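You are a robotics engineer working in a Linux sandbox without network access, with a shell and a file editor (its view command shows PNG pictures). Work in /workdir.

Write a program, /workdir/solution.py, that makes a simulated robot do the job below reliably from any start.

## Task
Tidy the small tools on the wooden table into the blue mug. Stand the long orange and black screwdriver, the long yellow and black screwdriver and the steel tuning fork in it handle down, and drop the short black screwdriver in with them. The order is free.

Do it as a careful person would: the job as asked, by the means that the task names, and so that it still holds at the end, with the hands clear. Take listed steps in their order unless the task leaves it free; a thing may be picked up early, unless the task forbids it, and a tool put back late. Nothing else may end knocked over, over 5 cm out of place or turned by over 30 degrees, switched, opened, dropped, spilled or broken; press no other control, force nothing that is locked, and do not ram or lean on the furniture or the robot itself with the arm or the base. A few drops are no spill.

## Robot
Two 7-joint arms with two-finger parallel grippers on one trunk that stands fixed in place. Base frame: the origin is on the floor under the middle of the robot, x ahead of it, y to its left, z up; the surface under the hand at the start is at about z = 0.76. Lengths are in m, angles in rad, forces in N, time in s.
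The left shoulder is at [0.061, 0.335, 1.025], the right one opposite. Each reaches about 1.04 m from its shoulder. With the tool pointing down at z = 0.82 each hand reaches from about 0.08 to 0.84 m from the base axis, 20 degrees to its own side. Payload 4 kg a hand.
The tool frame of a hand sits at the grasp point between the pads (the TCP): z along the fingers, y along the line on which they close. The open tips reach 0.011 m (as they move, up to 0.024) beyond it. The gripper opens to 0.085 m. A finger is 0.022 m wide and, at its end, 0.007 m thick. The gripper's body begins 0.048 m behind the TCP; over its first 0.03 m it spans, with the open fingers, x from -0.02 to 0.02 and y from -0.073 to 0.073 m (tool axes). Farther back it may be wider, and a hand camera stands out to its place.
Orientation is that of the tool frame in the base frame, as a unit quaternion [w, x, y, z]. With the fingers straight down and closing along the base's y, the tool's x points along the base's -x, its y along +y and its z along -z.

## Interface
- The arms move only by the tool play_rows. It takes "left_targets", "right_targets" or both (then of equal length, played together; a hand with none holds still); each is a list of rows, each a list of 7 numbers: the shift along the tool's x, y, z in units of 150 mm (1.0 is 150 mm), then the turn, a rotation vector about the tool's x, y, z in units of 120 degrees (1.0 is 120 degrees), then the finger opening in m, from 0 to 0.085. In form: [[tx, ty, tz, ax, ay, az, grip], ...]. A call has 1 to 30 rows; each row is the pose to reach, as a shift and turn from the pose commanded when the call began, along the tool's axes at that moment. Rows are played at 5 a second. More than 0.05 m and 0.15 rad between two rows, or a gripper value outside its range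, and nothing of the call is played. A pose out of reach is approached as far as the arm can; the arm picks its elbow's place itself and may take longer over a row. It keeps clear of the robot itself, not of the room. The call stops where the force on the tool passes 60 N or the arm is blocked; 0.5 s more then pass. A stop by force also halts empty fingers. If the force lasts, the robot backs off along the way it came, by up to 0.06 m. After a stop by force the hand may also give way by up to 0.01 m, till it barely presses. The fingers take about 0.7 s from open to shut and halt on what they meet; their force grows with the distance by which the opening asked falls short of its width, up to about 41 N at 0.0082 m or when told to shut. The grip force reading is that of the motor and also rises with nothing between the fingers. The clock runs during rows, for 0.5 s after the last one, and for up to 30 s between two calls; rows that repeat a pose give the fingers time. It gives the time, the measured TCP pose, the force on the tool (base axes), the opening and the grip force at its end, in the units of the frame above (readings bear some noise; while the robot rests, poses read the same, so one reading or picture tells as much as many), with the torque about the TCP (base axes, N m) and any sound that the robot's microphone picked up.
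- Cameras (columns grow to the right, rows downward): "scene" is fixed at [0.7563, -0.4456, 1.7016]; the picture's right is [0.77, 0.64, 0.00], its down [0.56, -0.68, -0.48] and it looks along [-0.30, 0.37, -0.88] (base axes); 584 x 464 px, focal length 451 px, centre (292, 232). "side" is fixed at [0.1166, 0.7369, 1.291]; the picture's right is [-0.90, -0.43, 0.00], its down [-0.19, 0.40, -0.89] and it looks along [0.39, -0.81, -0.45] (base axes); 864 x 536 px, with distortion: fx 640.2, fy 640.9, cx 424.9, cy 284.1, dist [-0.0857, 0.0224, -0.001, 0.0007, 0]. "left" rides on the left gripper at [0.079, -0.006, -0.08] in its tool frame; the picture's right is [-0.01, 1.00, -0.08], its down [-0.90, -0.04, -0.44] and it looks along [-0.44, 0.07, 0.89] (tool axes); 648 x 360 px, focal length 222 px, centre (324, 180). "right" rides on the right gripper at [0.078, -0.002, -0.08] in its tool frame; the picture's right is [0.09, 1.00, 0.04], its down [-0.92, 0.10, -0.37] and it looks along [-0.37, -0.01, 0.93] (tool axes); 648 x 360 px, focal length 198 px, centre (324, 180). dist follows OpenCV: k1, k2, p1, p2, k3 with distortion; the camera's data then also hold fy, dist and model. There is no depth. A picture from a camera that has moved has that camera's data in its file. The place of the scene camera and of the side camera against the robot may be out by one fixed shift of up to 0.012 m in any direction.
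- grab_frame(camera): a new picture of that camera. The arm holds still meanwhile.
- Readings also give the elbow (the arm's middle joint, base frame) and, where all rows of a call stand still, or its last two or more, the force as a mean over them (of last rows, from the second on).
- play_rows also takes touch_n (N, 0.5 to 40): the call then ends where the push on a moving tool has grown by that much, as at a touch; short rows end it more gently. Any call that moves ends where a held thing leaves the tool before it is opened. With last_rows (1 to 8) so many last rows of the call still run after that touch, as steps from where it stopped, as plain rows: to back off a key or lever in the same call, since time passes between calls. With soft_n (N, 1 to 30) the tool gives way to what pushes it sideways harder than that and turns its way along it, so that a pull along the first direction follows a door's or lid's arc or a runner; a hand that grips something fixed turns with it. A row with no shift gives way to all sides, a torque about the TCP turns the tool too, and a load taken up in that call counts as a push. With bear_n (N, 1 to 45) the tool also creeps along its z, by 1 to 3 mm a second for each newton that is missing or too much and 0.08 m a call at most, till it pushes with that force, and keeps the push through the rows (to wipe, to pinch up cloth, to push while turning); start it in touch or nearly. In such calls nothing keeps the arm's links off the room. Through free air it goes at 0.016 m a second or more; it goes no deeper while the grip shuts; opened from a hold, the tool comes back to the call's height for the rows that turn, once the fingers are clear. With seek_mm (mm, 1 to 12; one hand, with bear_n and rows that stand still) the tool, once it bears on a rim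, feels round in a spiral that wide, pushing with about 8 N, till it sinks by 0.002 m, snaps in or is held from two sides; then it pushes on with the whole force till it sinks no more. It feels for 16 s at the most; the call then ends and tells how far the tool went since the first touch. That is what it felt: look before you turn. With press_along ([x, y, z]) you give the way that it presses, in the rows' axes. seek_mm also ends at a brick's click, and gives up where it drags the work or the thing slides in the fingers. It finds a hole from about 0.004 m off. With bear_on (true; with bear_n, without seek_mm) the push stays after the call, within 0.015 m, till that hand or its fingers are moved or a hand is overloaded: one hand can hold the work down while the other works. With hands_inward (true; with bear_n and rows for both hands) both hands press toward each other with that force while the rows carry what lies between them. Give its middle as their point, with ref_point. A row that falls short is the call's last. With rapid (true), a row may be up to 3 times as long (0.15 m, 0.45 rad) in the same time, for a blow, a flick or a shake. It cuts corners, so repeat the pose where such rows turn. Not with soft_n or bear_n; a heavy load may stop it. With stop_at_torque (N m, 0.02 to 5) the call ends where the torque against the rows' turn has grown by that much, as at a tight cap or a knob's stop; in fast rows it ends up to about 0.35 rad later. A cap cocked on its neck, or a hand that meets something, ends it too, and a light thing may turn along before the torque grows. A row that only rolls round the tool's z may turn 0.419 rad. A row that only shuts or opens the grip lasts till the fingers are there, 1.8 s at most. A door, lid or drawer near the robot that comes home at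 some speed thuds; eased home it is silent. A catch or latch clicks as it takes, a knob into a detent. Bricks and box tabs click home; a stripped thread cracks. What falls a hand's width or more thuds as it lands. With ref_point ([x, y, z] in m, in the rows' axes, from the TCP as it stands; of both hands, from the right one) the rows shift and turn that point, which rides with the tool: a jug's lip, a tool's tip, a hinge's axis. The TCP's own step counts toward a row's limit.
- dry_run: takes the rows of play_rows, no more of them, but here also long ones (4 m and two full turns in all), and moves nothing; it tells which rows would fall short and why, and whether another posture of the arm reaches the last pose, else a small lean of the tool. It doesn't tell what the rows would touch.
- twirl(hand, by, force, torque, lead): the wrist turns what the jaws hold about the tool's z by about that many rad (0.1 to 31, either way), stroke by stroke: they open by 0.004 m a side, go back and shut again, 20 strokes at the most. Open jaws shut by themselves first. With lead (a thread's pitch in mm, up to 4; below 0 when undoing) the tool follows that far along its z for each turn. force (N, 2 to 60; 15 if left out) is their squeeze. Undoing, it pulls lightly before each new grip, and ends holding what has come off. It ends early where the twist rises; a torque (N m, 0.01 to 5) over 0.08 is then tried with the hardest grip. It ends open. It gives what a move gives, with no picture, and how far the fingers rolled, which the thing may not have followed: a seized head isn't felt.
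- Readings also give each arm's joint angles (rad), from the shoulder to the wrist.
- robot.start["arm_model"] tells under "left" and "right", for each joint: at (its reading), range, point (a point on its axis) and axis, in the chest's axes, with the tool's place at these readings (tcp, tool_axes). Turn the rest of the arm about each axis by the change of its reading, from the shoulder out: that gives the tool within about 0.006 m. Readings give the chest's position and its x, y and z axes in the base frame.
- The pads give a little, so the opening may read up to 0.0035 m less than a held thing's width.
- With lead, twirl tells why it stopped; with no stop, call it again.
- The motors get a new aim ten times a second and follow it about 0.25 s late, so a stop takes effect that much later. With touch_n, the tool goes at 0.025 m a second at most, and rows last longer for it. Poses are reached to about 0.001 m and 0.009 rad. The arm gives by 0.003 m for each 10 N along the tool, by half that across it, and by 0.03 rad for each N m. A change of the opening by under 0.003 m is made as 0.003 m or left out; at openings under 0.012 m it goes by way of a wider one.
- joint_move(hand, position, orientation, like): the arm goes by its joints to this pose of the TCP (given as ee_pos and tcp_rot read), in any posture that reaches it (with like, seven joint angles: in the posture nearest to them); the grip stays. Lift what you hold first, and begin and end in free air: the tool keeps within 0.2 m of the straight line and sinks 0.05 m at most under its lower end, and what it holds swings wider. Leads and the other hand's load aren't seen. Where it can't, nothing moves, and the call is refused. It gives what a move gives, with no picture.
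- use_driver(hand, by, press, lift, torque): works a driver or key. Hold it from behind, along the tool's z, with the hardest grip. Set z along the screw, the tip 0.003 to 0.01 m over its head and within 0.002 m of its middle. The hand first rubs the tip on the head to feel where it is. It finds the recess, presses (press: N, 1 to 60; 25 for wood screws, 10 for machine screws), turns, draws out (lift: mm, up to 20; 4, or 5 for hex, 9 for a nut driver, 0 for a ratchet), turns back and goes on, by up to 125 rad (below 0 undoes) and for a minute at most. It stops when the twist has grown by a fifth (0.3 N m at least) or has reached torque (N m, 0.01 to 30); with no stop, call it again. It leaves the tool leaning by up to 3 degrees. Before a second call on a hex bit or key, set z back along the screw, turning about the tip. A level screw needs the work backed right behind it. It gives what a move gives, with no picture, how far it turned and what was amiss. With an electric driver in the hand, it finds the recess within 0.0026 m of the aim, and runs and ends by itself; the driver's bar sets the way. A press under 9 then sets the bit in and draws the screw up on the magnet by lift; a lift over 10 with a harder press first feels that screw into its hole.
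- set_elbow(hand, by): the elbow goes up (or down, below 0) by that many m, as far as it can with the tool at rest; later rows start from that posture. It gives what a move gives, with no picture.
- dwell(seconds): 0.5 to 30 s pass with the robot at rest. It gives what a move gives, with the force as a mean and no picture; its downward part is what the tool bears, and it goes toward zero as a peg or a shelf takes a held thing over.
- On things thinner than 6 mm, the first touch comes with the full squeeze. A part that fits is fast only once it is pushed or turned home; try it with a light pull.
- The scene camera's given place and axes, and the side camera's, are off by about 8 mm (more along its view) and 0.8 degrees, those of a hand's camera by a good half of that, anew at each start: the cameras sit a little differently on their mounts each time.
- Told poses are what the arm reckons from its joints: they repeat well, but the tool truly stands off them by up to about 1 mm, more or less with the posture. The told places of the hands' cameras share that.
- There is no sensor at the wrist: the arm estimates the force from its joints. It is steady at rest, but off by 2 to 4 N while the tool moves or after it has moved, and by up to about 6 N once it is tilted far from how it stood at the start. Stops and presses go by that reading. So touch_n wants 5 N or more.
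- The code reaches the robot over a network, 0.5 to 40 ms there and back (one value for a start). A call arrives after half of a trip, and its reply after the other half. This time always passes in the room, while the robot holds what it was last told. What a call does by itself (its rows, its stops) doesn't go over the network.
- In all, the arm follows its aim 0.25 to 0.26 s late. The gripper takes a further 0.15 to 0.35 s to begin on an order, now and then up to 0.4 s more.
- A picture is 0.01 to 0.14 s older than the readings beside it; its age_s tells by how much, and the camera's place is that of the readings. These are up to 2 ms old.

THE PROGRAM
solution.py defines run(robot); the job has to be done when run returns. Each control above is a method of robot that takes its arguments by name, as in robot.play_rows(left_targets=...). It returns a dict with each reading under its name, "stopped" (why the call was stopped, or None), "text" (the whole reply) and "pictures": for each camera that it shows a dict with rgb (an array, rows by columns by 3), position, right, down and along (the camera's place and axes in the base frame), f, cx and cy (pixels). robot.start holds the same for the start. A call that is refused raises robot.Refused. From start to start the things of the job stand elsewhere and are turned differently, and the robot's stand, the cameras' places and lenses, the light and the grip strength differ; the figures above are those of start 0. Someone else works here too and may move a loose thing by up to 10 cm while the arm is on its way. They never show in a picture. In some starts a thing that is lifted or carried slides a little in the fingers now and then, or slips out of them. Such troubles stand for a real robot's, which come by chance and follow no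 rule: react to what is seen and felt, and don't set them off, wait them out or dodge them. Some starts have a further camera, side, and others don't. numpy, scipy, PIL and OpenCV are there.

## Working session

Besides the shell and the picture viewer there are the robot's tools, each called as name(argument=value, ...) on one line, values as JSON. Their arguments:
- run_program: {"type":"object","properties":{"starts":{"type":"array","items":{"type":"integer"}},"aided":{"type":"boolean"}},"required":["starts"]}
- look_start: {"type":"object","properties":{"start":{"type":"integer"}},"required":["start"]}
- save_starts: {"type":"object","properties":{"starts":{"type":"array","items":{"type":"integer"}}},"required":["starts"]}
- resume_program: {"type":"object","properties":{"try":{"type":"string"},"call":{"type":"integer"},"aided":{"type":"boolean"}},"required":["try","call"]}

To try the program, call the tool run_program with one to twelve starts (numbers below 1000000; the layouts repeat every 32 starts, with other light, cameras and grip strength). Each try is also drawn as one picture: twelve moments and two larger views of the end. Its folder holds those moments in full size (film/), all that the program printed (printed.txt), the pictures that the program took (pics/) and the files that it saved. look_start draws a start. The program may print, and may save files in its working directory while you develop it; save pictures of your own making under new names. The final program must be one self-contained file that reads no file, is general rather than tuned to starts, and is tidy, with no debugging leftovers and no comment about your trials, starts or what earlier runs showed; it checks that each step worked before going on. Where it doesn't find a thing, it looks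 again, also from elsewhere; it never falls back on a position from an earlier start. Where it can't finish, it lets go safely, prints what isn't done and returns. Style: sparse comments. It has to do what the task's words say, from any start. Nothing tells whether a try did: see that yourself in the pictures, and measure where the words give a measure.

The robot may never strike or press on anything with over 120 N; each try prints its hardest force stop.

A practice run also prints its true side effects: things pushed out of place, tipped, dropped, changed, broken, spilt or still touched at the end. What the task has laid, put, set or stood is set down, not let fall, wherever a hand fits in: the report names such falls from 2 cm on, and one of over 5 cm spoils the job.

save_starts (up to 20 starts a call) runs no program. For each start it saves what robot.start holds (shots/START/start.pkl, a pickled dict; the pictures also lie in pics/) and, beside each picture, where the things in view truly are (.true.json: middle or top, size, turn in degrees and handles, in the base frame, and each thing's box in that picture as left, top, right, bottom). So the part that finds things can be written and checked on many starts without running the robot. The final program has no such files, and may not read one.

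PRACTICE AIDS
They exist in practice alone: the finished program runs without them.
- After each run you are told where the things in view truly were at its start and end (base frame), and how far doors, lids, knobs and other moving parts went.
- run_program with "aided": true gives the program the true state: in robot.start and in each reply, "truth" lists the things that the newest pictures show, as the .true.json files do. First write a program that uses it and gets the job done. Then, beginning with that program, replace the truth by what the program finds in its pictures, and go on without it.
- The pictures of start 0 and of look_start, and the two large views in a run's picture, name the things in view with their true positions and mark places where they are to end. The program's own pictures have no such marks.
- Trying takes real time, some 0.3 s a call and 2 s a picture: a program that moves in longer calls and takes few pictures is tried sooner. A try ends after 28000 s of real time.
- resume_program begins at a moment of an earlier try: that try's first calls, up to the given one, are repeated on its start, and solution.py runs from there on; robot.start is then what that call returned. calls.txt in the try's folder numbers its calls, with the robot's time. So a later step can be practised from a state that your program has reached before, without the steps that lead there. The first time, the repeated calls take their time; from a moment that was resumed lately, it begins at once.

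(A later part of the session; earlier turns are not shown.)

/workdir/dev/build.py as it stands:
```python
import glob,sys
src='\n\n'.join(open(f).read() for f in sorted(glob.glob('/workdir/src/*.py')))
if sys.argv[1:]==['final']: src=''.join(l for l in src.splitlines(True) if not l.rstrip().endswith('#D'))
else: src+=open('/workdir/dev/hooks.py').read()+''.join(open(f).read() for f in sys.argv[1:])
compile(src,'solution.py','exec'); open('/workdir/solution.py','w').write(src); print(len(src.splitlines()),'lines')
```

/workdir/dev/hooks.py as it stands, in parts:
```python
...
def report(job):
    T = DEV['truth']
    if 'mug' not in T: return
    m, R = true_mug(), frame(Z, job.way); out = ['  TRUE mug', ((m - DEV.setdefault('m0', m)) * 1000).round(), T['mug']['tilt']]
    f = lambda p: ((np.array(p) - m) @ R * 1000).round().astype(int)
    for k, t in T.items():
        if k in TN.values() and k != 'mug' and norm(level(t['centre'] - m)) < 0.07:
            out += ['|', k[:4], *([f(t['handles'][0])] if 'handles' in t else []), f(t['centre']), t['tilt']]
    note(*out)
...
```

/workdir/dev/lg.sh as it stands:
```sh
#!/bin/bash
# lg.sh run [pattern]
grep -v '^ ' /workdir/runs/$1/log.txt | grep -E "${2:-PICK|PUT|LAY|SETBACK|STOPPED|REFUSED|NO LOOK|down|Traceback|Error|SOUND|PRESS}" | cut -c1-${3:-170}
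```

```bash
cd /workdir; for s in 6 9; do echo = $s; dev/lg.sh 022_start$s 'SETBACK|LAY|NO LOOK|REFUS|down|STRAI|TRUE|DETOUR' 200 | sed 's/TRUE mug//; s/  */ /g'; done
```

```text
= 6
[33 74s] SETBACK stopped in row 11 (right hand): the held thing left the tool; the commanded pose is now the measured one
[33 74s] SETBACK the tuning fork slipped out of the fingers
[68 134s] down [-0.0002 0.0001 0.0049] [-1.5, 0.5, -1.6] 0.0199
[68 134s] [0. 0. 0.] 0 | tuni [25 2 68] 83
[75 140s] [0. 0. 0.] 0 | tuni [27 1 68] 81
[105 191s] down [-0.0004 -0.0002 -0.0013] [-0.8, 0.1, -1.4] 0.006
[106 194s] [0. 1. 0.] 0 | cros [ 0 0 54] [ -2 17 108] 89 | tuni [26 1 68] 81
[113 200s] [0. 1. 0.] 0 | cros [-6 3 52] [-15 22 104] 94 | tuni [26 1 68] 81
[113 200s] STRAIGHTEN orange screwdriver
[125 222s] [0. 1. 0.] 0 | cros [ 4 16 55] [ 1 18 112] 91 | tuni [26 1 68] 81
[132 228s] [0. 1. 0.] 0 | cros [ 2 13 52] [ -1 13 109] 93 | tuni [26 1 68] 81
[147 250s] SETBACK stopped in row 6 (right hand): the held thing left the tool; the commanded pose is now the measured one
[147 250s] SETBACK the yellow screwdriver slipped out of the fingers
[176 286s] down [-0.0001 0.0004 0.0145] [-1.5, 0.9, -3.7] 0.006
[178 289s] down [-0. -0.002 0.0135] [-0.9, 0.7, -2.6] 0.006
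[180 291s] down [0.001 0.0022 0.0091] [0.2, 0.5, -1.3] 0.006
[182 293s] down [-0.0019 0.0009 0.007 ] [0.4, 1.0, -2.4] 0.006
[184 295s] down [0.0021 0.0005 0.0002] [-3.0, 1.1, 0.8] 0.006
[184 295s] [ 0. -2. 0.] 0 | cros [ 3 17 53] [ 1 20 109] 93 | flat [ -1 -18 55] [ -5 -22 115] 95 | tuni [26 -3 68] 81
[191 302s] [ 0. -2. 0.] 0 | cros [ 3 17 52] [ 1 20 109] 93 | flat [ 0 -18 54] [ -4 -21 114] 94 | tuni [26 -3 68] 81
[220 351s] down [ 0.0005 -0.0009 -0.0016] [-1.1, 0.4, -1.7] 0.0348
[220 351s] [ 0. -2. 0.] 0 | cros [ 3 17 52] [ 1 20 109] 93 | flat [ 0 -18 54] [ -3 -22 114] 93 | tuni [26 -3 68] 81 | stub [-17 0 123] [-21 1 98] 81
[227 358s] [ 0. -2. 0.] 0 | cros [ 4 17 52] [ 1 21 109] 93 | flat [ 0 -18 54] [ -3 -22 114] 93 | tuni [26 -3 68] 81 | stub [-21 2 107] [-23 0 81] 86
[227 358s] STRAIGHTEN yellow screwdriver
[239 379s] [ 0. -2. 0.] 0 | cros [ 4 17 52] [ 1 21 109] 92 | flat [ 5 -18 54] [ 8 -17 114] 86 | tuni [26 -3 68] 81 | stub [-19 0 94] [-24 0 68] 80
[246 386s] [ 0. -2. 0.] 0 | cros [ 4 17 53] [ 1 21 109] 92 | flat [ 5 -18 54] [ 8 -17 114] 86 | tuni [26 -3 68] 81 | stub [-19 -1 87] [-24 -1 62] 79
[246 386s] STRAIGHTEN orange screwdriver
[259 414s] [ 0. -2. 0.] 0 | cros [ 6 16 53] [ 7 17 110] 89 | flat [ 6 -17 54] [ 11 -16 114] 84 | tuni [26 -3 68] 81 | stub [-18 -2 82] [-24 -2 56] 79
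[266 420s] [ 0. -2. 0.] 0 | cros [ 7 17 53] [ 7 17 109] 89 | flat [ 6 -17 54] [ 12 -17 114] 84 | tuni [26 -3 68] 81 | stub [-18 -2 81] [-25 -2 56] 79
= 9
[32 70s] LAY tuning fork [0.38 0.14 0.7635]
[74 152s] down [0.0009 0.0001 0.0017] [-1.6, 1.0, 3.4] 0.0199
[74 152s] [0. 0. 0.] 0 | tuni [24 1 68] 82
[81 159s] [0. 0. 0.] 0 | tuni [26 1 67] 80
[84 174s] DETOUR right False
[115 218s] down [ 0.0003 0.0004 -0.0012] [-0.1, 2.8, 1.9] 0.0061
[116 221s] [0. 0. 0.] 0 | cros [-3 -2 53] [-15 14 106] 101 | tuni [26 0 67] 81
[123 227s] [0. 0. 0.] 0 | cros [-6 0 52] [-22 17 104] 104 | tuni [26 0 67] 81
[123 227s] STRAIGHTEN orange screwdriver
[136 258s] [0. 0. 0.] 0 | cros [ 2 16 57] [ 0 18 113] 92 | tuni [26 0 67] 81
[143 265s] [0. 0. 0.] 0 | cros [ 1 14 52] [ -2 14 108] 93 | tuni [26 0 67] 81
[175 323s] down [-0.0001 0.0003 -0.0005] [-0.8, 2.8, 7.1] 0.0061
[175 323s] [ 0. -1. 0.] 0 | cros [ 3 17 52] [ -1 21 108] 93 | flat [ -3 -18 53] [ -7 -21 113] 94 | tuni [27 0 67] 81
[182 330s] [ 0. -1. 0.] 0 | cros [ 3 17 52] [ -1 21 108] 93 | flat [ -3 -17 53] [ -7 -19 113] 94 | tuni [27 0 67] 81
[216 393s] down [-0.0001 0.0002 0.015 ] [-2.5, 2.4, 2.1] 0.034
[218 396s] down [-0.0002 -0.0018 -0.0023] [-1.0, 2.1, 1.7] 0.034
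[218 396s] [ 0. -1. 0.] 0 | cros [ 3 17 52] [ -1 20 108] 93 | flat [ -2 -18 53] [ -6 -22 113] 93 | tuni [27 0 67] 81 | stub [-19 1 121] [-23 1 95] 83
[225 402s] [ 0. -1. 0.] 0 | cros [ 3 17 52] [ 0 20 108] 93 | flat [ -2 -19 53] [ -5 -23 113] 93 | tuni [27 0 67] 81 | stub [-22 1 109] [-23 3 83] 87
[225 402s] STRAIGHTEN yellow screwdriver
[239 437s] [ 0. -1. 0.] 0 | cros [ 3 17 52] [ 1 20 108] 92 | flat [ 3 -17 54] [ 8 -19 114] 84 | tuni [27 0 67] 81 | stub [-18 -3 90] [-24 -2 65] 77
[246 443s] [ 0. -1. 0.] 0 | cros [ 3 17 52] [ 1 20 108] 92 | flat [ 5 -17 54] [ 13 -19 114] 82 | tuni [27 0 67] 81 | stub [-17 -3 89] [-24 -2 63] 77
```

```bash
cd /workdir && python3 dev/build.py; cat > dev/sum.py <<'EOF'
import sys,glob,re
for d in sorted(glob.glob(f'/workdir/runs/{sys.argv[1]}_start*'),key=lambda d:int(d.split('start')[1])):
    L=open(d+'/log.txt').read().splitlines(); ev=[]; n=0
    for l in L:
        m=re.match(r'\[(\d+) \S+ +(.*)',l)
        if not m: continue
        c,t=m.groups()
        if t.startswith('down'): n+=1; last=t; continue
        if n: 
            z=float(re.findall(r'[-\d.]+',last)[2])
            if n>1 or z>.005: ev.append(f'down x{n} {z*1000:.0f}')
            n=0
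        t=t.replace(' screwdriver','').replace('tuning ','').replace('the ','')
        if t.startswith('SETBACK') and 'left tool' not in t: ev.append(f'!{c} '+t[8:48])
        elif re.match('LAY|STRAI|NO LOOK|REFUSED|Traceback|DETOUR \\w+ True|DRAG|NUDGE',t): ev.append(f'{c} '+' '.join(t.split()[:2]))
    tr=[l for l in L if 'TRUE' in l]
    print(d.split('/')[-1],L[-1].split(']')[0]+']','; '.join(ev),open(d+'/printed.txt').read()[-200:].strip())
    if tr: print('     ',re.sub(r' +',' ',re.sub(r'(cros|flat|stub) \[.*?\]',r'\1',tr[-1].split('TRUE')[1])))
EOF
```

```text
1769 lines
```

run_program(starts=[5,7,8,10,11,12,14,15,16,17,18,19], aided=true)

```text
start 5: the program ran to its end; ended at 395 s after 220 calls; force stops 0; side effects: none; picture: runs/023_start5/film.png
truly, at the start (base frame, m): cross screwdriver middle [0.6, 0.118, 0.776], turned -125.0 degrees; mug middle [0.84, -0.113, 0.808], turned -28.0 degrees; flat screwdriver middle [0.881, 0.038, 0.776], turned 29.0 degrees; tuning fork middle [0.534, -0.109, 0.763], turned -171.0 degrees; stubby screwdriver middle [0.523, -0.025, 0.777], turned 156.0 degrees; kitchen scale tare button middle [0.484, -0.358, 0.78], slid to -0.0 (shut 0.0, open 0.002); kitchen scale middle [0.57, -0.303, 0.769], turned -90.0 degrees
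truly, at the end (base frame, m): cross screwdriver middle [0.841, -0.101, 0.869], turned -70.0 degrees; mug middle [0.84, -0.113, 0.808], turned -28.0 degrees; flat screwdriver middle [0.829, -0.13, 0.871], turned -45.0 degrees; tuning fork middle [0.849, -0.116, 0.829], turned -42.0 degrees; stubby screwdriver middle [0.808, -0.087, 0.83], turned 99.0 degrees; kitchen scale tare button middle [0.484, -0.358, 0.78], slid to -0.0 (shut 0.0, open 0.002)
truly, parts that move: kitchen scale tare button slides from 0 (shut) to 2 (open) mm: -0 at the start, -0 to -0 on the way, -0 at the end; trumpet third valve slides from 0 (shut) to 15 (open) mm: -0 at the start, -0 to -0 on the way, -0 at the end

start 7: the program ran to its end; ended at 411 s after 209 calls; force stops 0; side effects: none; picture: runs/023_start7/film.png
truly, at the start (base frame, m): cross screwdriver middle [0.525, 0.153, 0.778], turned 152.0 degrees; mug middle [0.718, 0.033, 0.81], turned 142.0 degrees; flat screwdriver middle [0.487, 0.035, 0.778], turned 165.0 degrees; tuning fork middle [0.222, 0.018, 0.766], turned -95.0 degrees; stubby screwdriver middle [0.222, -0.242, 0.779], turned 73.0 degrees; kitchen scale middle [0.388, -0.285, 0.772], turned -87.0 degrees; kitchen scale tare button middle [0.305, -0.344, 0.782], slid to -0.0 (shut 0.0, open 0.002); trumpet middle [0.448, 0.492, 0.821], turned -104.0 degrees
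truly, at the end (base frame, m): cross screwdriver middle [0.736, 0.037, 0.871], turned 169.0 degrees; mug middle [0.718, 0.032, 0.81], turned 141.0 degrees; flat screwdriver middle [0.745, 0.003, 0.877], turned -10.0 degrees; tuning fork middle [0.759, 0.02, 0.831], turned -4.0 degrees; stubby screwdriver middle [0.708, 0.022, 0.824], turned 151.0 degrees; trumpet middle [0.448, 0.492, 0.821], turned -104.0 degrees; kitchen scale tare button middle [0.305, -0.344, 0.782], slid to -0.0 (shut 0.0, open 0.002); kitchen scale middle [0.388, -0.285, 0.772], turned -87.0 degrees
truly, parts that move: kitchen scale tare button slides from 0 (shut) to 2 (open) mm: -0 at the start, -0 to -0 on the way, -0 at the end; trumpet third valve slides from 0 (shut) to 15 (open) mm: -0 at the start, -0 to -0 on the way, -0 at the end; trumpet second valve slides from 0 (shut) to 15 (open) mm: -0 at the start, -0 to -0 on the way, -0 at the end; trumpet first valve slides from 0 (shut) to 15 (open) mm: -0 at the start, -0 to -0 on the way, -0 at the end; trumpet case lid turns from 0 (shut) to 92 (open) degrees: -0 at the start, -0 to -0 on the way, -0 at the end

start 8: the program ran to its end; ended at 721 s after 402 calls; force stops 0; side effects: none; picture: runs/023_start8/film.png
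truly, at the start (base frame, m): cross screwdriver middle [0.474, 0.234, 0.776], turned 29.0 degrees; mug middle [0.792, 0.15, 0.808], turned 45.0 degrees; flat screwdriver middle [0.788, -0.176, 0.776], turned 95.0 degrees; tuning fork middle [0.368, 0.023, 0.764], turned -8.0 degrees; stubby screwdriver middle [0.524, -0.073, 0.777], turned 146.0 degrees; kitchen scale tare button middle [0.359, -0.212, 0.78], slid to -0.0 (shut 0.0, open 0.002); kitchen scale middle [0.456, -0.242, 0.77], turned -140.0 degrees
truly, at the end (base frame, m): cross screwdriver middle [0.778, 0.133, 0.869], turned -122.0 degrees; mug middle [0.794, 0.136, 0.808], turned 66.0 degrees; flat screwdriver middle [0.803, 0.111, 0.875], turned 21.0 degrees; tuning fork middle [0.809, 0.135, 0.829], turned 36.0 degrees; stubby screwdriver middle [0.77, 0.103, 0.816], turned -123.0 degrees; kitchen scale tare button middle [0.359, -0.212, 0.78], slid to -0.0 (shut 0.0, open 0.002); trumpet middle [0.535, 0.576, 0.819], turned -92.0 degrees; kitchen scale middle [0.456, -0.242, 0.77], turned -140.0 degrees
truly, parts that move: kitchen scale tare button slides from 0 (shut) to 2 (open) mm: -0 at the start, -0 to -0 on the way, -0 at the end; trumpet third valve slides from 0 (shut) to 15 (open) mm: -0 at the start, -0 to -0 on the way, -0 at the end; trumpet second valve slides from 0 (shut) to 15 (open) mm: -0 at the start, -0 to -0 on the way, -0 at the end; trumpet case lid turns from 0 (shut) to 92 (open) degrees: -0 at the start, -0 to -0 on the way, -0 at the end; trumpet first valve slides from 0 (shut) to 15 (open) mm: -0 at the start, -0 to -0 on the way, -0 at the end

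start 10: the program ran to its end; ended at 847 s after 367 calls; force stops 0; side effects: none; picture: runs/023_start10/film.png
truly, at the start (base frame, m): cross screwdriver middle [0.398, 0.163, 0.768], turned 7.0 degrees; mug middle [0.704, 0.05, 0.8], turned 56.0 degrees; flat screwdriver middle [0.806, -0.079, 0.768], turned 88.0 degrees; tuning fork middle [0.284, -0.078, 0.756], turned -37.0 degrees; stubby screwdriver middle [0.306, 0.023, 0.769], turned 159.0 degrees; kitchen scale middle [0.468, -0.257, 0.762], turned -94.0 degrees; kitchen scale tare button middle [0.379, -0.306, 0.772], slid to -0.0 (shut 0.0, open 0.002); trumpet middle [0.505, 0.589, 0.811], turned -89.0 degrees
truly, at the end (base frame, m): cross screwdriver middle [0.678, 0.06, 0.861], turned 172.0 degrees; mug middle [0.701, 0.056, 0.8], turned 56.0 degrees; flat screwdriver middle [0.697, 0.019, 0.867], turned -29.0 degrees; tuning fork middle [0.707, 0.052, 0.82], turned 164.0 degrees; stubby screwdriver middle [0.421, 0.019, 0.769], turned -179.0 degrees; kitchen scale tare button middle [0.379, -0.306, 0.772], slid to -0.0 (shut 0.0, open 0.002); trumpet middle [0.505, 0.589, 0.811], turned -89.0 degrees; kitchen scale middle [0.468, -0.257, 0.762], turned -94.0 degrees
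truly, parts that move: kitchen scale tare button slides from 0 (shut) to 2 (open) mm: -0 at the start, -0 to -0 on the way, -0 at the end; trumpet third valve slides from 0 (shut) to 15 (open) mm: -0 at the start, -0 to -0 on the way, -0 at the end; trumpet case lid turns from 0 (shut) to 92 (open) degrees: -0 at the start, -0 to -0 on the way, -0 at the end
Not done: the short screwdriver is not down in the mug (it sits too high).

start 11: the program ran to its end; ended at 449 s after 247 calls; force stops 0; side effects: none; picture: runs/023_start11/film.png
truly, at the start (base frame, m): cross screwdriver middle [0.744, 0.162, 0.781], turned -117.0 degrees; mug middle [0.594, 0.167, 0.813], turned 145.0 degrees; flat screwdriver middle [0.728, -0.103, 0.781], turned 6.0 degrees; tuning fork middle [0.533, -0.026, 0.768], turned -122.0 degrees; stubby screwdriver middle [0.335, -0.096, 0.782], turned 169.0 degrees; trumpet middle [0.435, 0.574, 0.823], turned -95.0 degrees; kitchen scale tare button middle [0.468, -0.35, 0.784], slid to -0.0 (shut 0.0, open 0.002); kitchen scale middle [0.553, -0.294, 0.774], turned -89.0 degrees
truly, at the end (base frame, m): cross screwdriver middle [0.601, 0.172, 0.874], turned 143.0 degrees; mug middle [0.595, 0.166, 0.813], turned 146.0 degrees; flat screwdriver middle [0.63, 0.152, 0.879], turned 47.0 degrees; tuning fork middle [0.628, 0.177, 0.833], turned 43.0 degrees; stubby screwdriver middle [0.593, 0.139, 0.821], turned -152.0 degrees; trumpet middle [0.435, 0.574, 0.823], turned -95.0 degrees; kitchen scale tare button middle [0.468, -0.35, 0.784], slid to -0.0 (shut 0.0, open 0.002)
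truly, parts that move: kitchen scale tare button slides from 0 (shut) to 2 (open) mm: -0 at the start, -0 to -0 on the way, -0 at the end; trumpet third valve slides from 0 (shut) to 15 (open) mm: -0 at the start, -0 to -0 on the way, -0 at the end; trumpet second valve slides from 0 (shut) to 15 (open) mm: -0 at the start, -0 to -0 on the way, -0 at the end; trumpet case lid turns from 0 (shut) to 92 (open) degrees: -0 at the start, -0 to -0 on the way, -0 at the end; trumpet first valve slides from 0 (shut) to 15 (open) mm: -0 at the start, -0 to -0 on the way, -0 at the end

start 12: the program did not end by itself; ended at 15 s after 16 calls; force stops 0; side effects: none; picture: runs/023_start12/film.png
truly, at the start (base frame, m): cross screwdriver middle [0.386, 0.183, 0.778], turned 89.0 degrees; mug middle [0.601, -0.069, 0.81], turned -122.0 degrees; flat screwdriver middle [0.804, -0.059, 0.778], turned -178.0 degrees; tuning fork middle [0.46, -0.05, 0.766], turned -152.0 degrees; stubby screwdriver middle [0.443, -0.138, 0.779], turned -18.0 degrees; trumpet middle [0.503, 0.347, 0.821], turned -97.0 degrees; trumpet third valve middle [0.558, 0.335, 0.786], slid to -0.0 (shut 0.0, open 0.015); kitchen scale middle [0.486, -0.365, 0.772], turned -88.0 degrees; trumpet second valve middle [0.561, 0.36, 0.786], slid to -0.0 (shut 0.0, open 0.015); kitchen scale tare button middle [0.402, -0.422, 0.782], slid to -0.0 (shut 0.0, open 0.002); trumpet first valve middle [0.563, 0.385, 0.785], slid to -0.0 (shut 0.0, open 0.015)
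truly, at the end (base frame, m): cross screwdriver middle [0.386, 0.183, 0.778], turned 89.0 degrees; mug middle [0.601, -0.069, 0.81], turned -122.0 degrees; flat screwdriver middle [0.804, -0.059, 0.778], turned -178.0 degrees; tuning fork middle [0.46, -0.05, 0.766], turned -152.0 degrees; stubby screwdriver middle [0.443, -0.138, 0.779], turned -18.0 degrees; trumpet middle [0.503, 0.347, 0.821], turned -97.0 degrees; trumpet third valve middle [0.558, 0.335, 0.786], slid to -0.0 (shut 0.0, open 0.015); trumpet second valve middle [0.561, 0.36, 0.786], slid to -0.0 (shut 0.0, open 0.015); kitchen scale middle [0.486, -0.365, 0.772], turned -88.0 degrees; trumpet first valve middle [0.563, 0.385, 0.785], slid to -0.0 (shut 0.0, open 0.015); kitchen scale tare button middle [0.402, -0.422, 0.782], slid to -0.0 (shut 0.0, open 0.002); trumpet case lid middle [0.746, 0.447, 0.9], turned to -0.0 degrees (shut 0.0, open 92.0)
truly, parts that move: trumpet third valve slides from 0 (shut) to 15 (open) mm: -0 at the start, -0 to -0 on the way, -0 at the end; trumpet second valve slides from 0 (shut) to 15 (open) mm: -0 at the start, -0 to -0 on the way, -0 at the end; kitchen scale tare button slides from 0 (shut) to 2 (open) mm: -0 at the start, -0 to -0 on the way, -0 at the end; trumpet first valve slides from 0 (shut) to 15 (open) mm: -0 at the start, -0 to -0 on the way, -0 at the end; trumpet case lid turns from 0 (shut) to 92 (open) degrees: -0 at the start, -0 to -0 on the way, -0 at the end

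start 14: the program ran to its end; ended at 568 s after 344 calls; force stops 0; side effects: none; picture: runs/023_start14/film.png
truly, at the start (base frame, m): cross screwdriver middle [0.285, 0.276, 0.782], turned 101.0 degrees; mug middle [0.725, 0.315, 0.814], turned 69.0 degrees; flat screwdriver middle [0.723, -0.083, 0.782], turned 12.0 degrees; tuning fork middle [0.547, 0.126, 0.77], turned 25.0 degrees; stubby screwdriver middle [0.285, -0.071, 0.783], turned 70.0 degrees; kitchen scale middle [0.447, -0.096, 0.776], turned -85.0 degrees; trumpet middle [0.365, 0.586, 0.825], turned -77.0 degrees; kitchen scale tare button middle [0.366, -0.159, 0.786], slid to -0.0 (shut 0.0, open 0.002); trumpet third valve middle [0.42, 0.594, 0.79], slid to -0.0 (shut 0.0, open 0.015); trumpet second valve middle [0.414, 0.618, 0.79], slid to -0.0 (shut 0.0, open 0.015); trumpet case lid middle [0.661, 0.679, 0.905], turned to -0.0 degrees (shut 0.0, open 92.0); trumpet first valve middle [0.409, 0.643, 0.79], slid to -0.0 (shut 0.0, open 0.015); trumpet case middle [0.645, 0.678, 0.819], turned -85.0 degrees
truly, at the end (base frame, m): cross screwdriver middle [0.712, 0.316, 0.875], turned 141.0 degrees; mug middle [0.725, 0.313, 0.814], turned 65.0 degrees; flat screwdriver middle [0.736, 0.288, 0.881], turned 29.0 degrees; tuning fork middle [0.741, 0.308, 0.835], turned 18.0 degrees; stubby screwdriver middle [0.701, 0.29, 0.821], turned 98.0 degrees; trumpet middle [0.365, 0.586, 0.825], turned -77.0 degrees; kitchen scale tare button middle [0.366, -0.159, 0.786], slid to -0.0 (shut 0.0, open 0.002); trumpet third valve middle [0.42, 0.594, 0.79], slid to -0.0 (shut 0.0, open 0.015)
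truly, parts that move: kitchen scale tare button slides from 0 (shut) to 2 (open) mm: -0 at the start, -0 to -0 on the way, -0 at the end; trumpet third valve slides from 0 (shut) to 15 (open) mm: -0 at the start, -0 to -0 on the way, -0 at the end; trumpet second valve slides from 0 (shut) to 15 (open) mm: -0 at the start, -0 to -0 on the way, -0 at the end; trumpet case lid turns from 0 (shut) to 92 (open) degrees: -0 at the start, -0 to -0 on the way, -0 at the end; trumpet first valve slides from 0 (shut) to 15 (open) mm: -0 at the start, -0 to -0 on the way, -0 at the end

start 15: the program ran to its end; ended at 482 s after 262 calls; force stops 0; side effects: none; picture: runs/023_start15/film.png
truly, at the start (base frame, m): cross screwdriver middle [0.59, 0.194, 0.773], turned 122.0 degrees; mug middle [0.702, -0.054, 0.805], turned -54.0 degrees; flat screwdriver middle [0.732, -0.219, 0.773], turned 178.0 degrees; tuning fork middle [0.4, 0.112, 0.76], turned 180.0 degrees; stubby screwdriver middle [0.462, -0.022, 0.774], turned -67.0 degrees; kitchen scale middle [0.489, -0.323, 0.766], turned -90.0 degrees; kitchen scale tare button middle [0.403, -0.378, 0.776], slid to -0.0 (shut 0.0, open 0.002)
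truly, at the end (base frame, m): cross screwdriver middle [0.7, -0.027, 0.866], turned -49.0 degrees; mug middle [0.702, -0.054, 0.805], turned -55.0 degrees; flat screwdriver middle [0.706, -0.056, 0.871], turned -5.0 degrees; tuning fork middle [0.718, -0.041, 0.825], turned 14.0 degrees; stubby screwdriver middle [0.667, -0.043, 0.82], turned 174.0 degrees; trumpet middle [0.399, 0.539, 0.815], turned -107.0 degrees; kitchen scale tare button middle [0.403, -0.378, 0.776], slid to -0.0 (shut 0.0, open 0.002); trumpet third valve middle [0.451, 0.519, 0.781], slid to -0.0 (shut 0.0, open 0.015); kitchen scale middle [0.489, -0.323, 0.766], turned -90.0 degrees; trumpet second valve middle [0.458, 0.543, 0.78], slid to -0.0 (shut 0.0, open 0.015)
truly, parts that move: kitchen scale tare button slides from 0 (shut) to 2 (open) mm: -0 at the start, -0 to -0 on the way, -0 at the end; trumpet third valve slides from 0 (shut) to 15 (open) mm: -0 at the start, -0 to -0 on the way, -0 at the end; trumpet second valve slides from 0 (shut) to 15 (open) mm: -0 at the start, -0 to -0 on the way, -0 at the end; trumpet first valve slides from 0 (shut) to 15 (open) mm: -0 at the start, -0 to -0 on the way, -0 at the end; trumpet case lid turns from 0 (shut) to 92 (open) degrees: -0 at the start, -0 to -0 on the way, -0 at the end

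start 16: the program ran to its end; ended at 417 s after 233 calls; force stops 0; side effects: none; picture: runs/023_start16/film.png
truly, at the start (base frame, m): cross screwdriver middle [0.717, -0.263, 0.765], turned -12.0 degrees; mug middle [0.656, 0.075, 0.797], turned 66.0 degrees; flat screwdriver middle [0.484, 0.266, 0.765], turned 2.0 degrees; tuning fork middle [0.479, 0.085, 0.753], turned 56.0 degrees; stubby screwdriver middle [0.294, 0.064, 0.766], turned -78.0 degrees; kitchen scale middle [0.442, -0.256, 0.759], turned -80.0 degrees; kitchen scale tare button middle [0.367, -0.326, 0.769], slid to -0.0 (shut 0.0, open 0.002)
truly, at the end (base frame, m): cross screwdriver middle [0.645, 0.077, 0.858], turned 167.0 degrees; mug middle [0.656, 0.075, 0.797], turned 65.0 degrees; flat screwdriver middle [0.666, 0.046, 0.864], turned 13.0 degrees; tuning fork middle [0.673, 0.063, 0.818], turned 13.0 degrees; stubby screwdriver middle [0.626, 0.052, 0.81], turned 148.0 degrees; trumpet middle [0.427, 0.582, 0.808], turned -123.0 degrees; kitchen scale tare button middle [0.367, -0.326, 0.769], slid to -0.0 (shut 0.0, open 0.002); kitchen scale middle [0.442, -0.256, 0.759], turned -80.0 degrees
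truly, parts that move: kitchen scale tare button slides from 0 (shut) to 2 (open) mm: -0 at the start, -0 to -0 on the way, -0 at the end; trumpet third valve slides from 0 (shut) to 15 (open) mm: -0 at the start, -0 to -0 on the way, -0 at the end; trumpet second valve slides from 0 (shut) to 15 (open) mm: -0 at the start, -0 to -0 on the way, -0 at the end; trumpet first valve slides from 0 (shut) to 15 (open) mm: -0 at the start, -0 to -0 on the way, -0 at the end; trumpet case lid turns from 0 (shut) to 92 (open) degrees: -0 at the start, -0 to -0 on the way, -0 at the end

start 17: the program did not end by itself; ended at 14 s after 16 calls; force stops 0; side effects: none; picture: runs/023_start17/film.png
truly, at the start (base frame, m): cross screwdriver middle [0.365, 0.171, 0.766], turned -180.0 degrees; mug middle [0.608, 0.048, 0.798], turned -89.0 degrees; flat screwdriver middle [0.658, -0.18, 0.766], turned 65.0 degrees; tuning fork middle [0.282, 0.105, 0.754], turned -4.0 degrees; stubby screwdriver middle [0.346, -0.014, 0.767], turned -27.0 degrees; trumpet middle [0.403, 0.496, 0.809], turned -104.0 degrees; kitchen scale middle [0.385, -0.226, 0.76], turned -92.0 degrees; kitchen scale tare button middle [0.298, -0.279, 0.77], slid to -0.0 (shut 0.0, open 0.002)
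truly, at the end (base frame, m): cross screwdriver middle [0.365, 0.171, 0.766], turned -180.0 degrees; mug middle [0.608, 0.048, 0.798], turned -89.0 degrees; flat screwdriver middle [0.658, -0.18, 0.766], turned 65.0 degrees; tuning fork middle [0.282, 0.105, 0.754], turned -4.0 degrees; stubby screwdriver middle [0.346, -0.014, 0.767], turned -27.0 degrees; kitchen scale middle [0.385, -0.226, 0.76], turned -92.0 degrees; trumpet middle [0.403, 0.496, 0.809], turned -104.0 degrees; kitchen scale tare button middle [0.298, -0.279, 0.77], slid to -0.0 (shut 0.0, open 0.002); trumpet case lid middle [0.69, 0.498, 0.889], turned to -0.0 degrees (shut 0.0, open 92.0); trumpet third valve middle [0.455, 0.479, 0.774], slid to -0.0 (shut 0.0, open 0.015); trumpet second valve middle [0.461, 0.503, 0.774], slid to -0.0 (shut 0.0, open 0.015)
truly, parts that move: kitchen scale tare button slides from 0 (shut) to 2 (open) mm: -0 at the start, -0 to -0 on the way, -0 at the end; trumpet third valve slides from 0 (shut) to 15 (open) mm: -0 at the start, -0 to -0 on the way, -0 at the end; trumpet second valve slides from 0 (shut) to 15 (open) mm: -0 at the start, -0 to -0 on the way, -0 at the end; trumpet first valve slides from 0 (shut) to 15 (open) mm: -0 at the start, -0 to -0 on the way, -0 at the end; trumpet case lid turns from 0 (shut) to 92 (open) degrees: -0 at the start, -0 to -0 on the way, -0 at the end

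start 18: the program ran to its end; ended at 606 s after 345 calls; force stops 0; side effects: none; picture: runs/023_start18/film.png
truly, at the start (base frame, m): cross screwdriver middle [0.586, 0.232, 0.773], turned -23.0 degrees; mug middle [0.746, 0.118, 0.805], turned 14.0 degrees; flat screwdriver middle [0.822, -0.213, 0.773], turned -51.0 degrees; tuning fork middle [0.448, -0.039, 0.76], turned -140.0 degrees; stubby screwdriver middle [0.618, -0.129, 0.774], turned -74.0 degrees; kitchen scale middle [0.544, -0.319, 0.766], turned -88.0 degrees; kitchen scale tare button middle [0.46, -0.378, 0.776], slid to -0.0 (shut 0.0, open 0.002)
truly, at the end (base frame, m): cross screwdriver middle [0.715, 0.133, 0.866], turned 155.0 degrees; mug middle [0.734, 0.116, 0.805], turned 7.0 degrees; flat screwdriver middle [0.732, 0.094, 0.87], turned -10.0 degrees; tuning fork middle [0.74, 0.113, 0.824], turned 0.0 degrees; stubby screwdriver middle [0.699, 0.117, 0.82], turned 81.0 degrees; kitchen scale tare button middle [0.46, -0.378, 0.776], slid to -0.0 (shut 0.0, open 0.002); trumpet middle [0.485, 0.587, 0.815], turned -75.0 degrees
truly, parts that move: kitchen scale tare button slides from 0 (shut) to 2 (open) mm: -0 at the start, -0 to -0 on the way, -0 at the end; trumpet third valve slides from 0 (shut) to 15 (open) mm: -0 at the start, -0 to -0 on the way, -0 at the end; trumpet second valve slides from 0 (shut) to 15 (open) mm: -0 at the start, -0 to -0 on the way, -0 at the end; trumpet case lid turns from 0 (shut) to 92 (open) degrees: -0 at the start, -0 to -0 on the way, -0 at the end; trumpet first valve slides from 0 (shut) to 15 (open) mm: -0 at the start, -0 to -0 on the way, -0 at the end

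start 19: the program ran to its end; ended at 360 s after 200 calls; force stops 0; side effects: none; picture: runs/023_start19/film.png
truly, at the start (base frame, m): cross screwdriver middle [0.618, 0.271, 0.77], turned -106.0 degrees; mug middle [0.76, 0.064, 0.803], turned 174.0 degrees; flat screwdriver middle [0.831, -0.271, 0.771], turned 118.0 degrees; tuning fork middle [0.45, 0.3, 0.758], turned 93.0 degrees; stubby screwdriver middle [0.439, 0.12, 0.772], turned 122.0 degrees; kitchen scale tare button middle [0.487, -0.224, 0.774], slid to -0.0 (shut 0.0, open 0.002); kitchen scale middle [0.578, -0.178, 0.764], turned -96.0 degrees; trumpet middle [0.546, 0.687, 0.813], turned -88.0 degrees
truly, at the end (base frame, m): cross screwdriver middle [0.778, 0.083, 0.864], turned 127.0 degrees; mug middle [0.76, 0.064, 0.803], turned 174.0 degrees; flat screwdriver middle [0.794, 0.047, 0.868], turned 3.0 degrees; tuning fork middle [0.805, 0.062, 0.823], turned 1.0 degrees; stubby screwdriver middle [0.753, 0.061, 0.815], turned 157.0 degrees; kitchen scale tare button middle [0.487, -0.224, 0.774], slid to -0.0 (shut 0.0, open 0.002)
truly, parts that move: kitchen scale tare button slides from 0 (shut) to 2 (open) mm: -0 at the start, -0 to -0 on the way, -0 at the end
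```

```bash
cd /workdir && python3 dev/sum.py 023 2>&1 | head -150
```

```text
023_start5 [220 395s] !70 orange is not where it was; 131 LAY yellow 
       mug [-1. 0. 0.] 0 | cros [ 15 8 109] 94 | flat [ 11 -23 111] 83 | tuni [27 -5 69] 84 | stub [-20 13 70] 80
023_start7 [209 412s] 154 LAY short 
       mug [-0. -1. 0.] 0 | cros [ 4 16 108] 93 | flat [ 13 -18 114] 80 | tuni [27 -1 68] 81 | stub [-24 1 61] 75
023_start8 [402 721s] !32 fork slipped out of fingers; !47 fork slipped out of fingers; 68 LAY fork; !100 mug is not where it was; !155 mug is not where it was; 180 STRAIGHTEN orange; !212 yellow is not where it was; 227 LAY yellow; !264 mug is not where it was; 267 LAY yellow; down x6 65; !314 yellow does not go into mug; down x5 2; down x6 -2 
       mug [ 5. -18. 1.] 0 | cros [ -1 16 108] 93 | flat [ 10 -16 114] 88 | tuni [27 2 68] 81 | stub [-23 -6 55] 81
023_start10 [367 847s] down x3 1; 159 LAY short; 177 LAY short; 195 LAY short; 213 LAY short; 231 LAY short; 249 LAY short; 267 LAY short; 285 LAY short; 303 LAY short; 321 LAY short; 339 LAY short; 357 LAY short Not done: the short screwdriver is not down in the mug (it sits too high).
       mug [-3. 6. 0.] 0 | cros [ -8 21 108] 99 | flat [ 0 -23 114] 86 | tuni [18 6 67] 101
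023_start11 [247 449s] !27 fork is not where it was; 129 LAY yellow; !217 short is not where it was put; 220 STRAIGHTEN orange 
       mug [ 1. -1. 0.] 0 | cros [ 5 17 109] 90 | flat [ 11 -17 114] 83 | tuni [28 2 68] 84 | stub [-24 0 56] 79
023_start12 [16 14s]  
023_start14 [344 568s] !30 fork slipped out of fingers; 133 LAY yellow; !136 yellow slipped out of fingers; !198 short slipped out of fingers; !223 short slipped out of fingers; 260 STRAIGHTEN yellow; 270 REFUSED joint_move; 285 STRAIGHTEN orange; 309 STRAIGHTEN yellow; 318 REFUSED joint_move 
       mug [-1. -2. 0.] 0 | cros [ 5 19 108] 92 | flat [ 12 -17 114] 83 | tuni [26 -2 68] 81 | stub [-18 2 54] 87
023_start15 [262 482s] !31 fingers did not get round fork; !43 fork slipped out of fingers; !106 orange slipped out of fingers; 145 STRAIGHTEN orange; down x3 1; !218 short is not where it was 
       mug [0. 0. 0.] 0 | cros [ 8 12 109] 94 | flat [ 14 -17 114] 80 | tuni [26 -2 68] 82 | stub [-25 -4 63] 76
023_start16 [233 417s] !30 fork slipped out of fingers; !94 orange slipped out of fingers; 155 REFUSED joint_move; down x2 0 
       mug [-0. 0. 0.] 0 | cros [ 1 18 108] 93 | flat [ 14 -17 114] 80 | tuni [25 -2 68] 80 | stub [-23 -1 60] 82
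023_start17 [16 14s]  
023_start18 [345 606s] !75 orange slipped out of fingers; !89 orange slipped out of fingers; !101 orange is not where it was; !122 orange slipped out of fingers; 185 LAY yellow; down x6 9; !241 mug is not where it was; !260 short slipped out of fingers; !280 short slipped out of fingers; down x6 -2 
       mug [-12. 0. 0.] 0 | cros [ 4 19 109] 92 | flat [ 10 -23 113] 82 | tuni [23 -7 67] 77 | stub [-16 8 63] 88
023_start19 [200 360s] !69 orange is not where it was; down x2 -1; down x3 -1 
       mug [0. 0. 0.] 0 | cros [ 0 21 109] 93 | flat [ 16 -15 113] 77 | tuni [27 0 68] 81 | stub [-25 -1 60] 75
```

```bash
cd /workdir && ls; wc -l src/*.py dev/*.py; ls runs 2>/dev/null | tail -20
```

```text
dev
pics
runs
shots
solution.py
src
start0
    91 src/00_head.py
   122 src/10_arm.py
   170 src/20_view.py
   183 src/30_shapes.py
   170 src/40_room.py
   257 src/50_body.py
   212 src/60_plan.py
   203 src/65_scout.py
   270 src/70_job.py
     1 dev/am.py
    52 dev/ba_test.py
    54 dev/base.py
    18 dev/base2.py
    46 dev/base3.py
     5 dev/build.py
    75 dev/hooks.py
    51 dev/kin.py
   170 dev/lib.py
    95 dev/load.py
    15 dev/mont.py
    17 dev/ortho.py
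     2 dev/show.py
     6 dev/sub.py
    18 dev/sum.py
    10 dev/survey.py
    24 dev/t_find.py
    19 dev/t_plan.py
    14 dev/t_survey.py
    12 dev/x_bad.py
  2382 total
020_start13
020_start2
021_start1
021_start3
021_start4
021_start5
022_start6
022_start9
023_start10
023_start11
023_start12
023_start14
023_start15
023_start16
023_start17
023_start18
023_start19
023_start5
023_start7
023_start8
```

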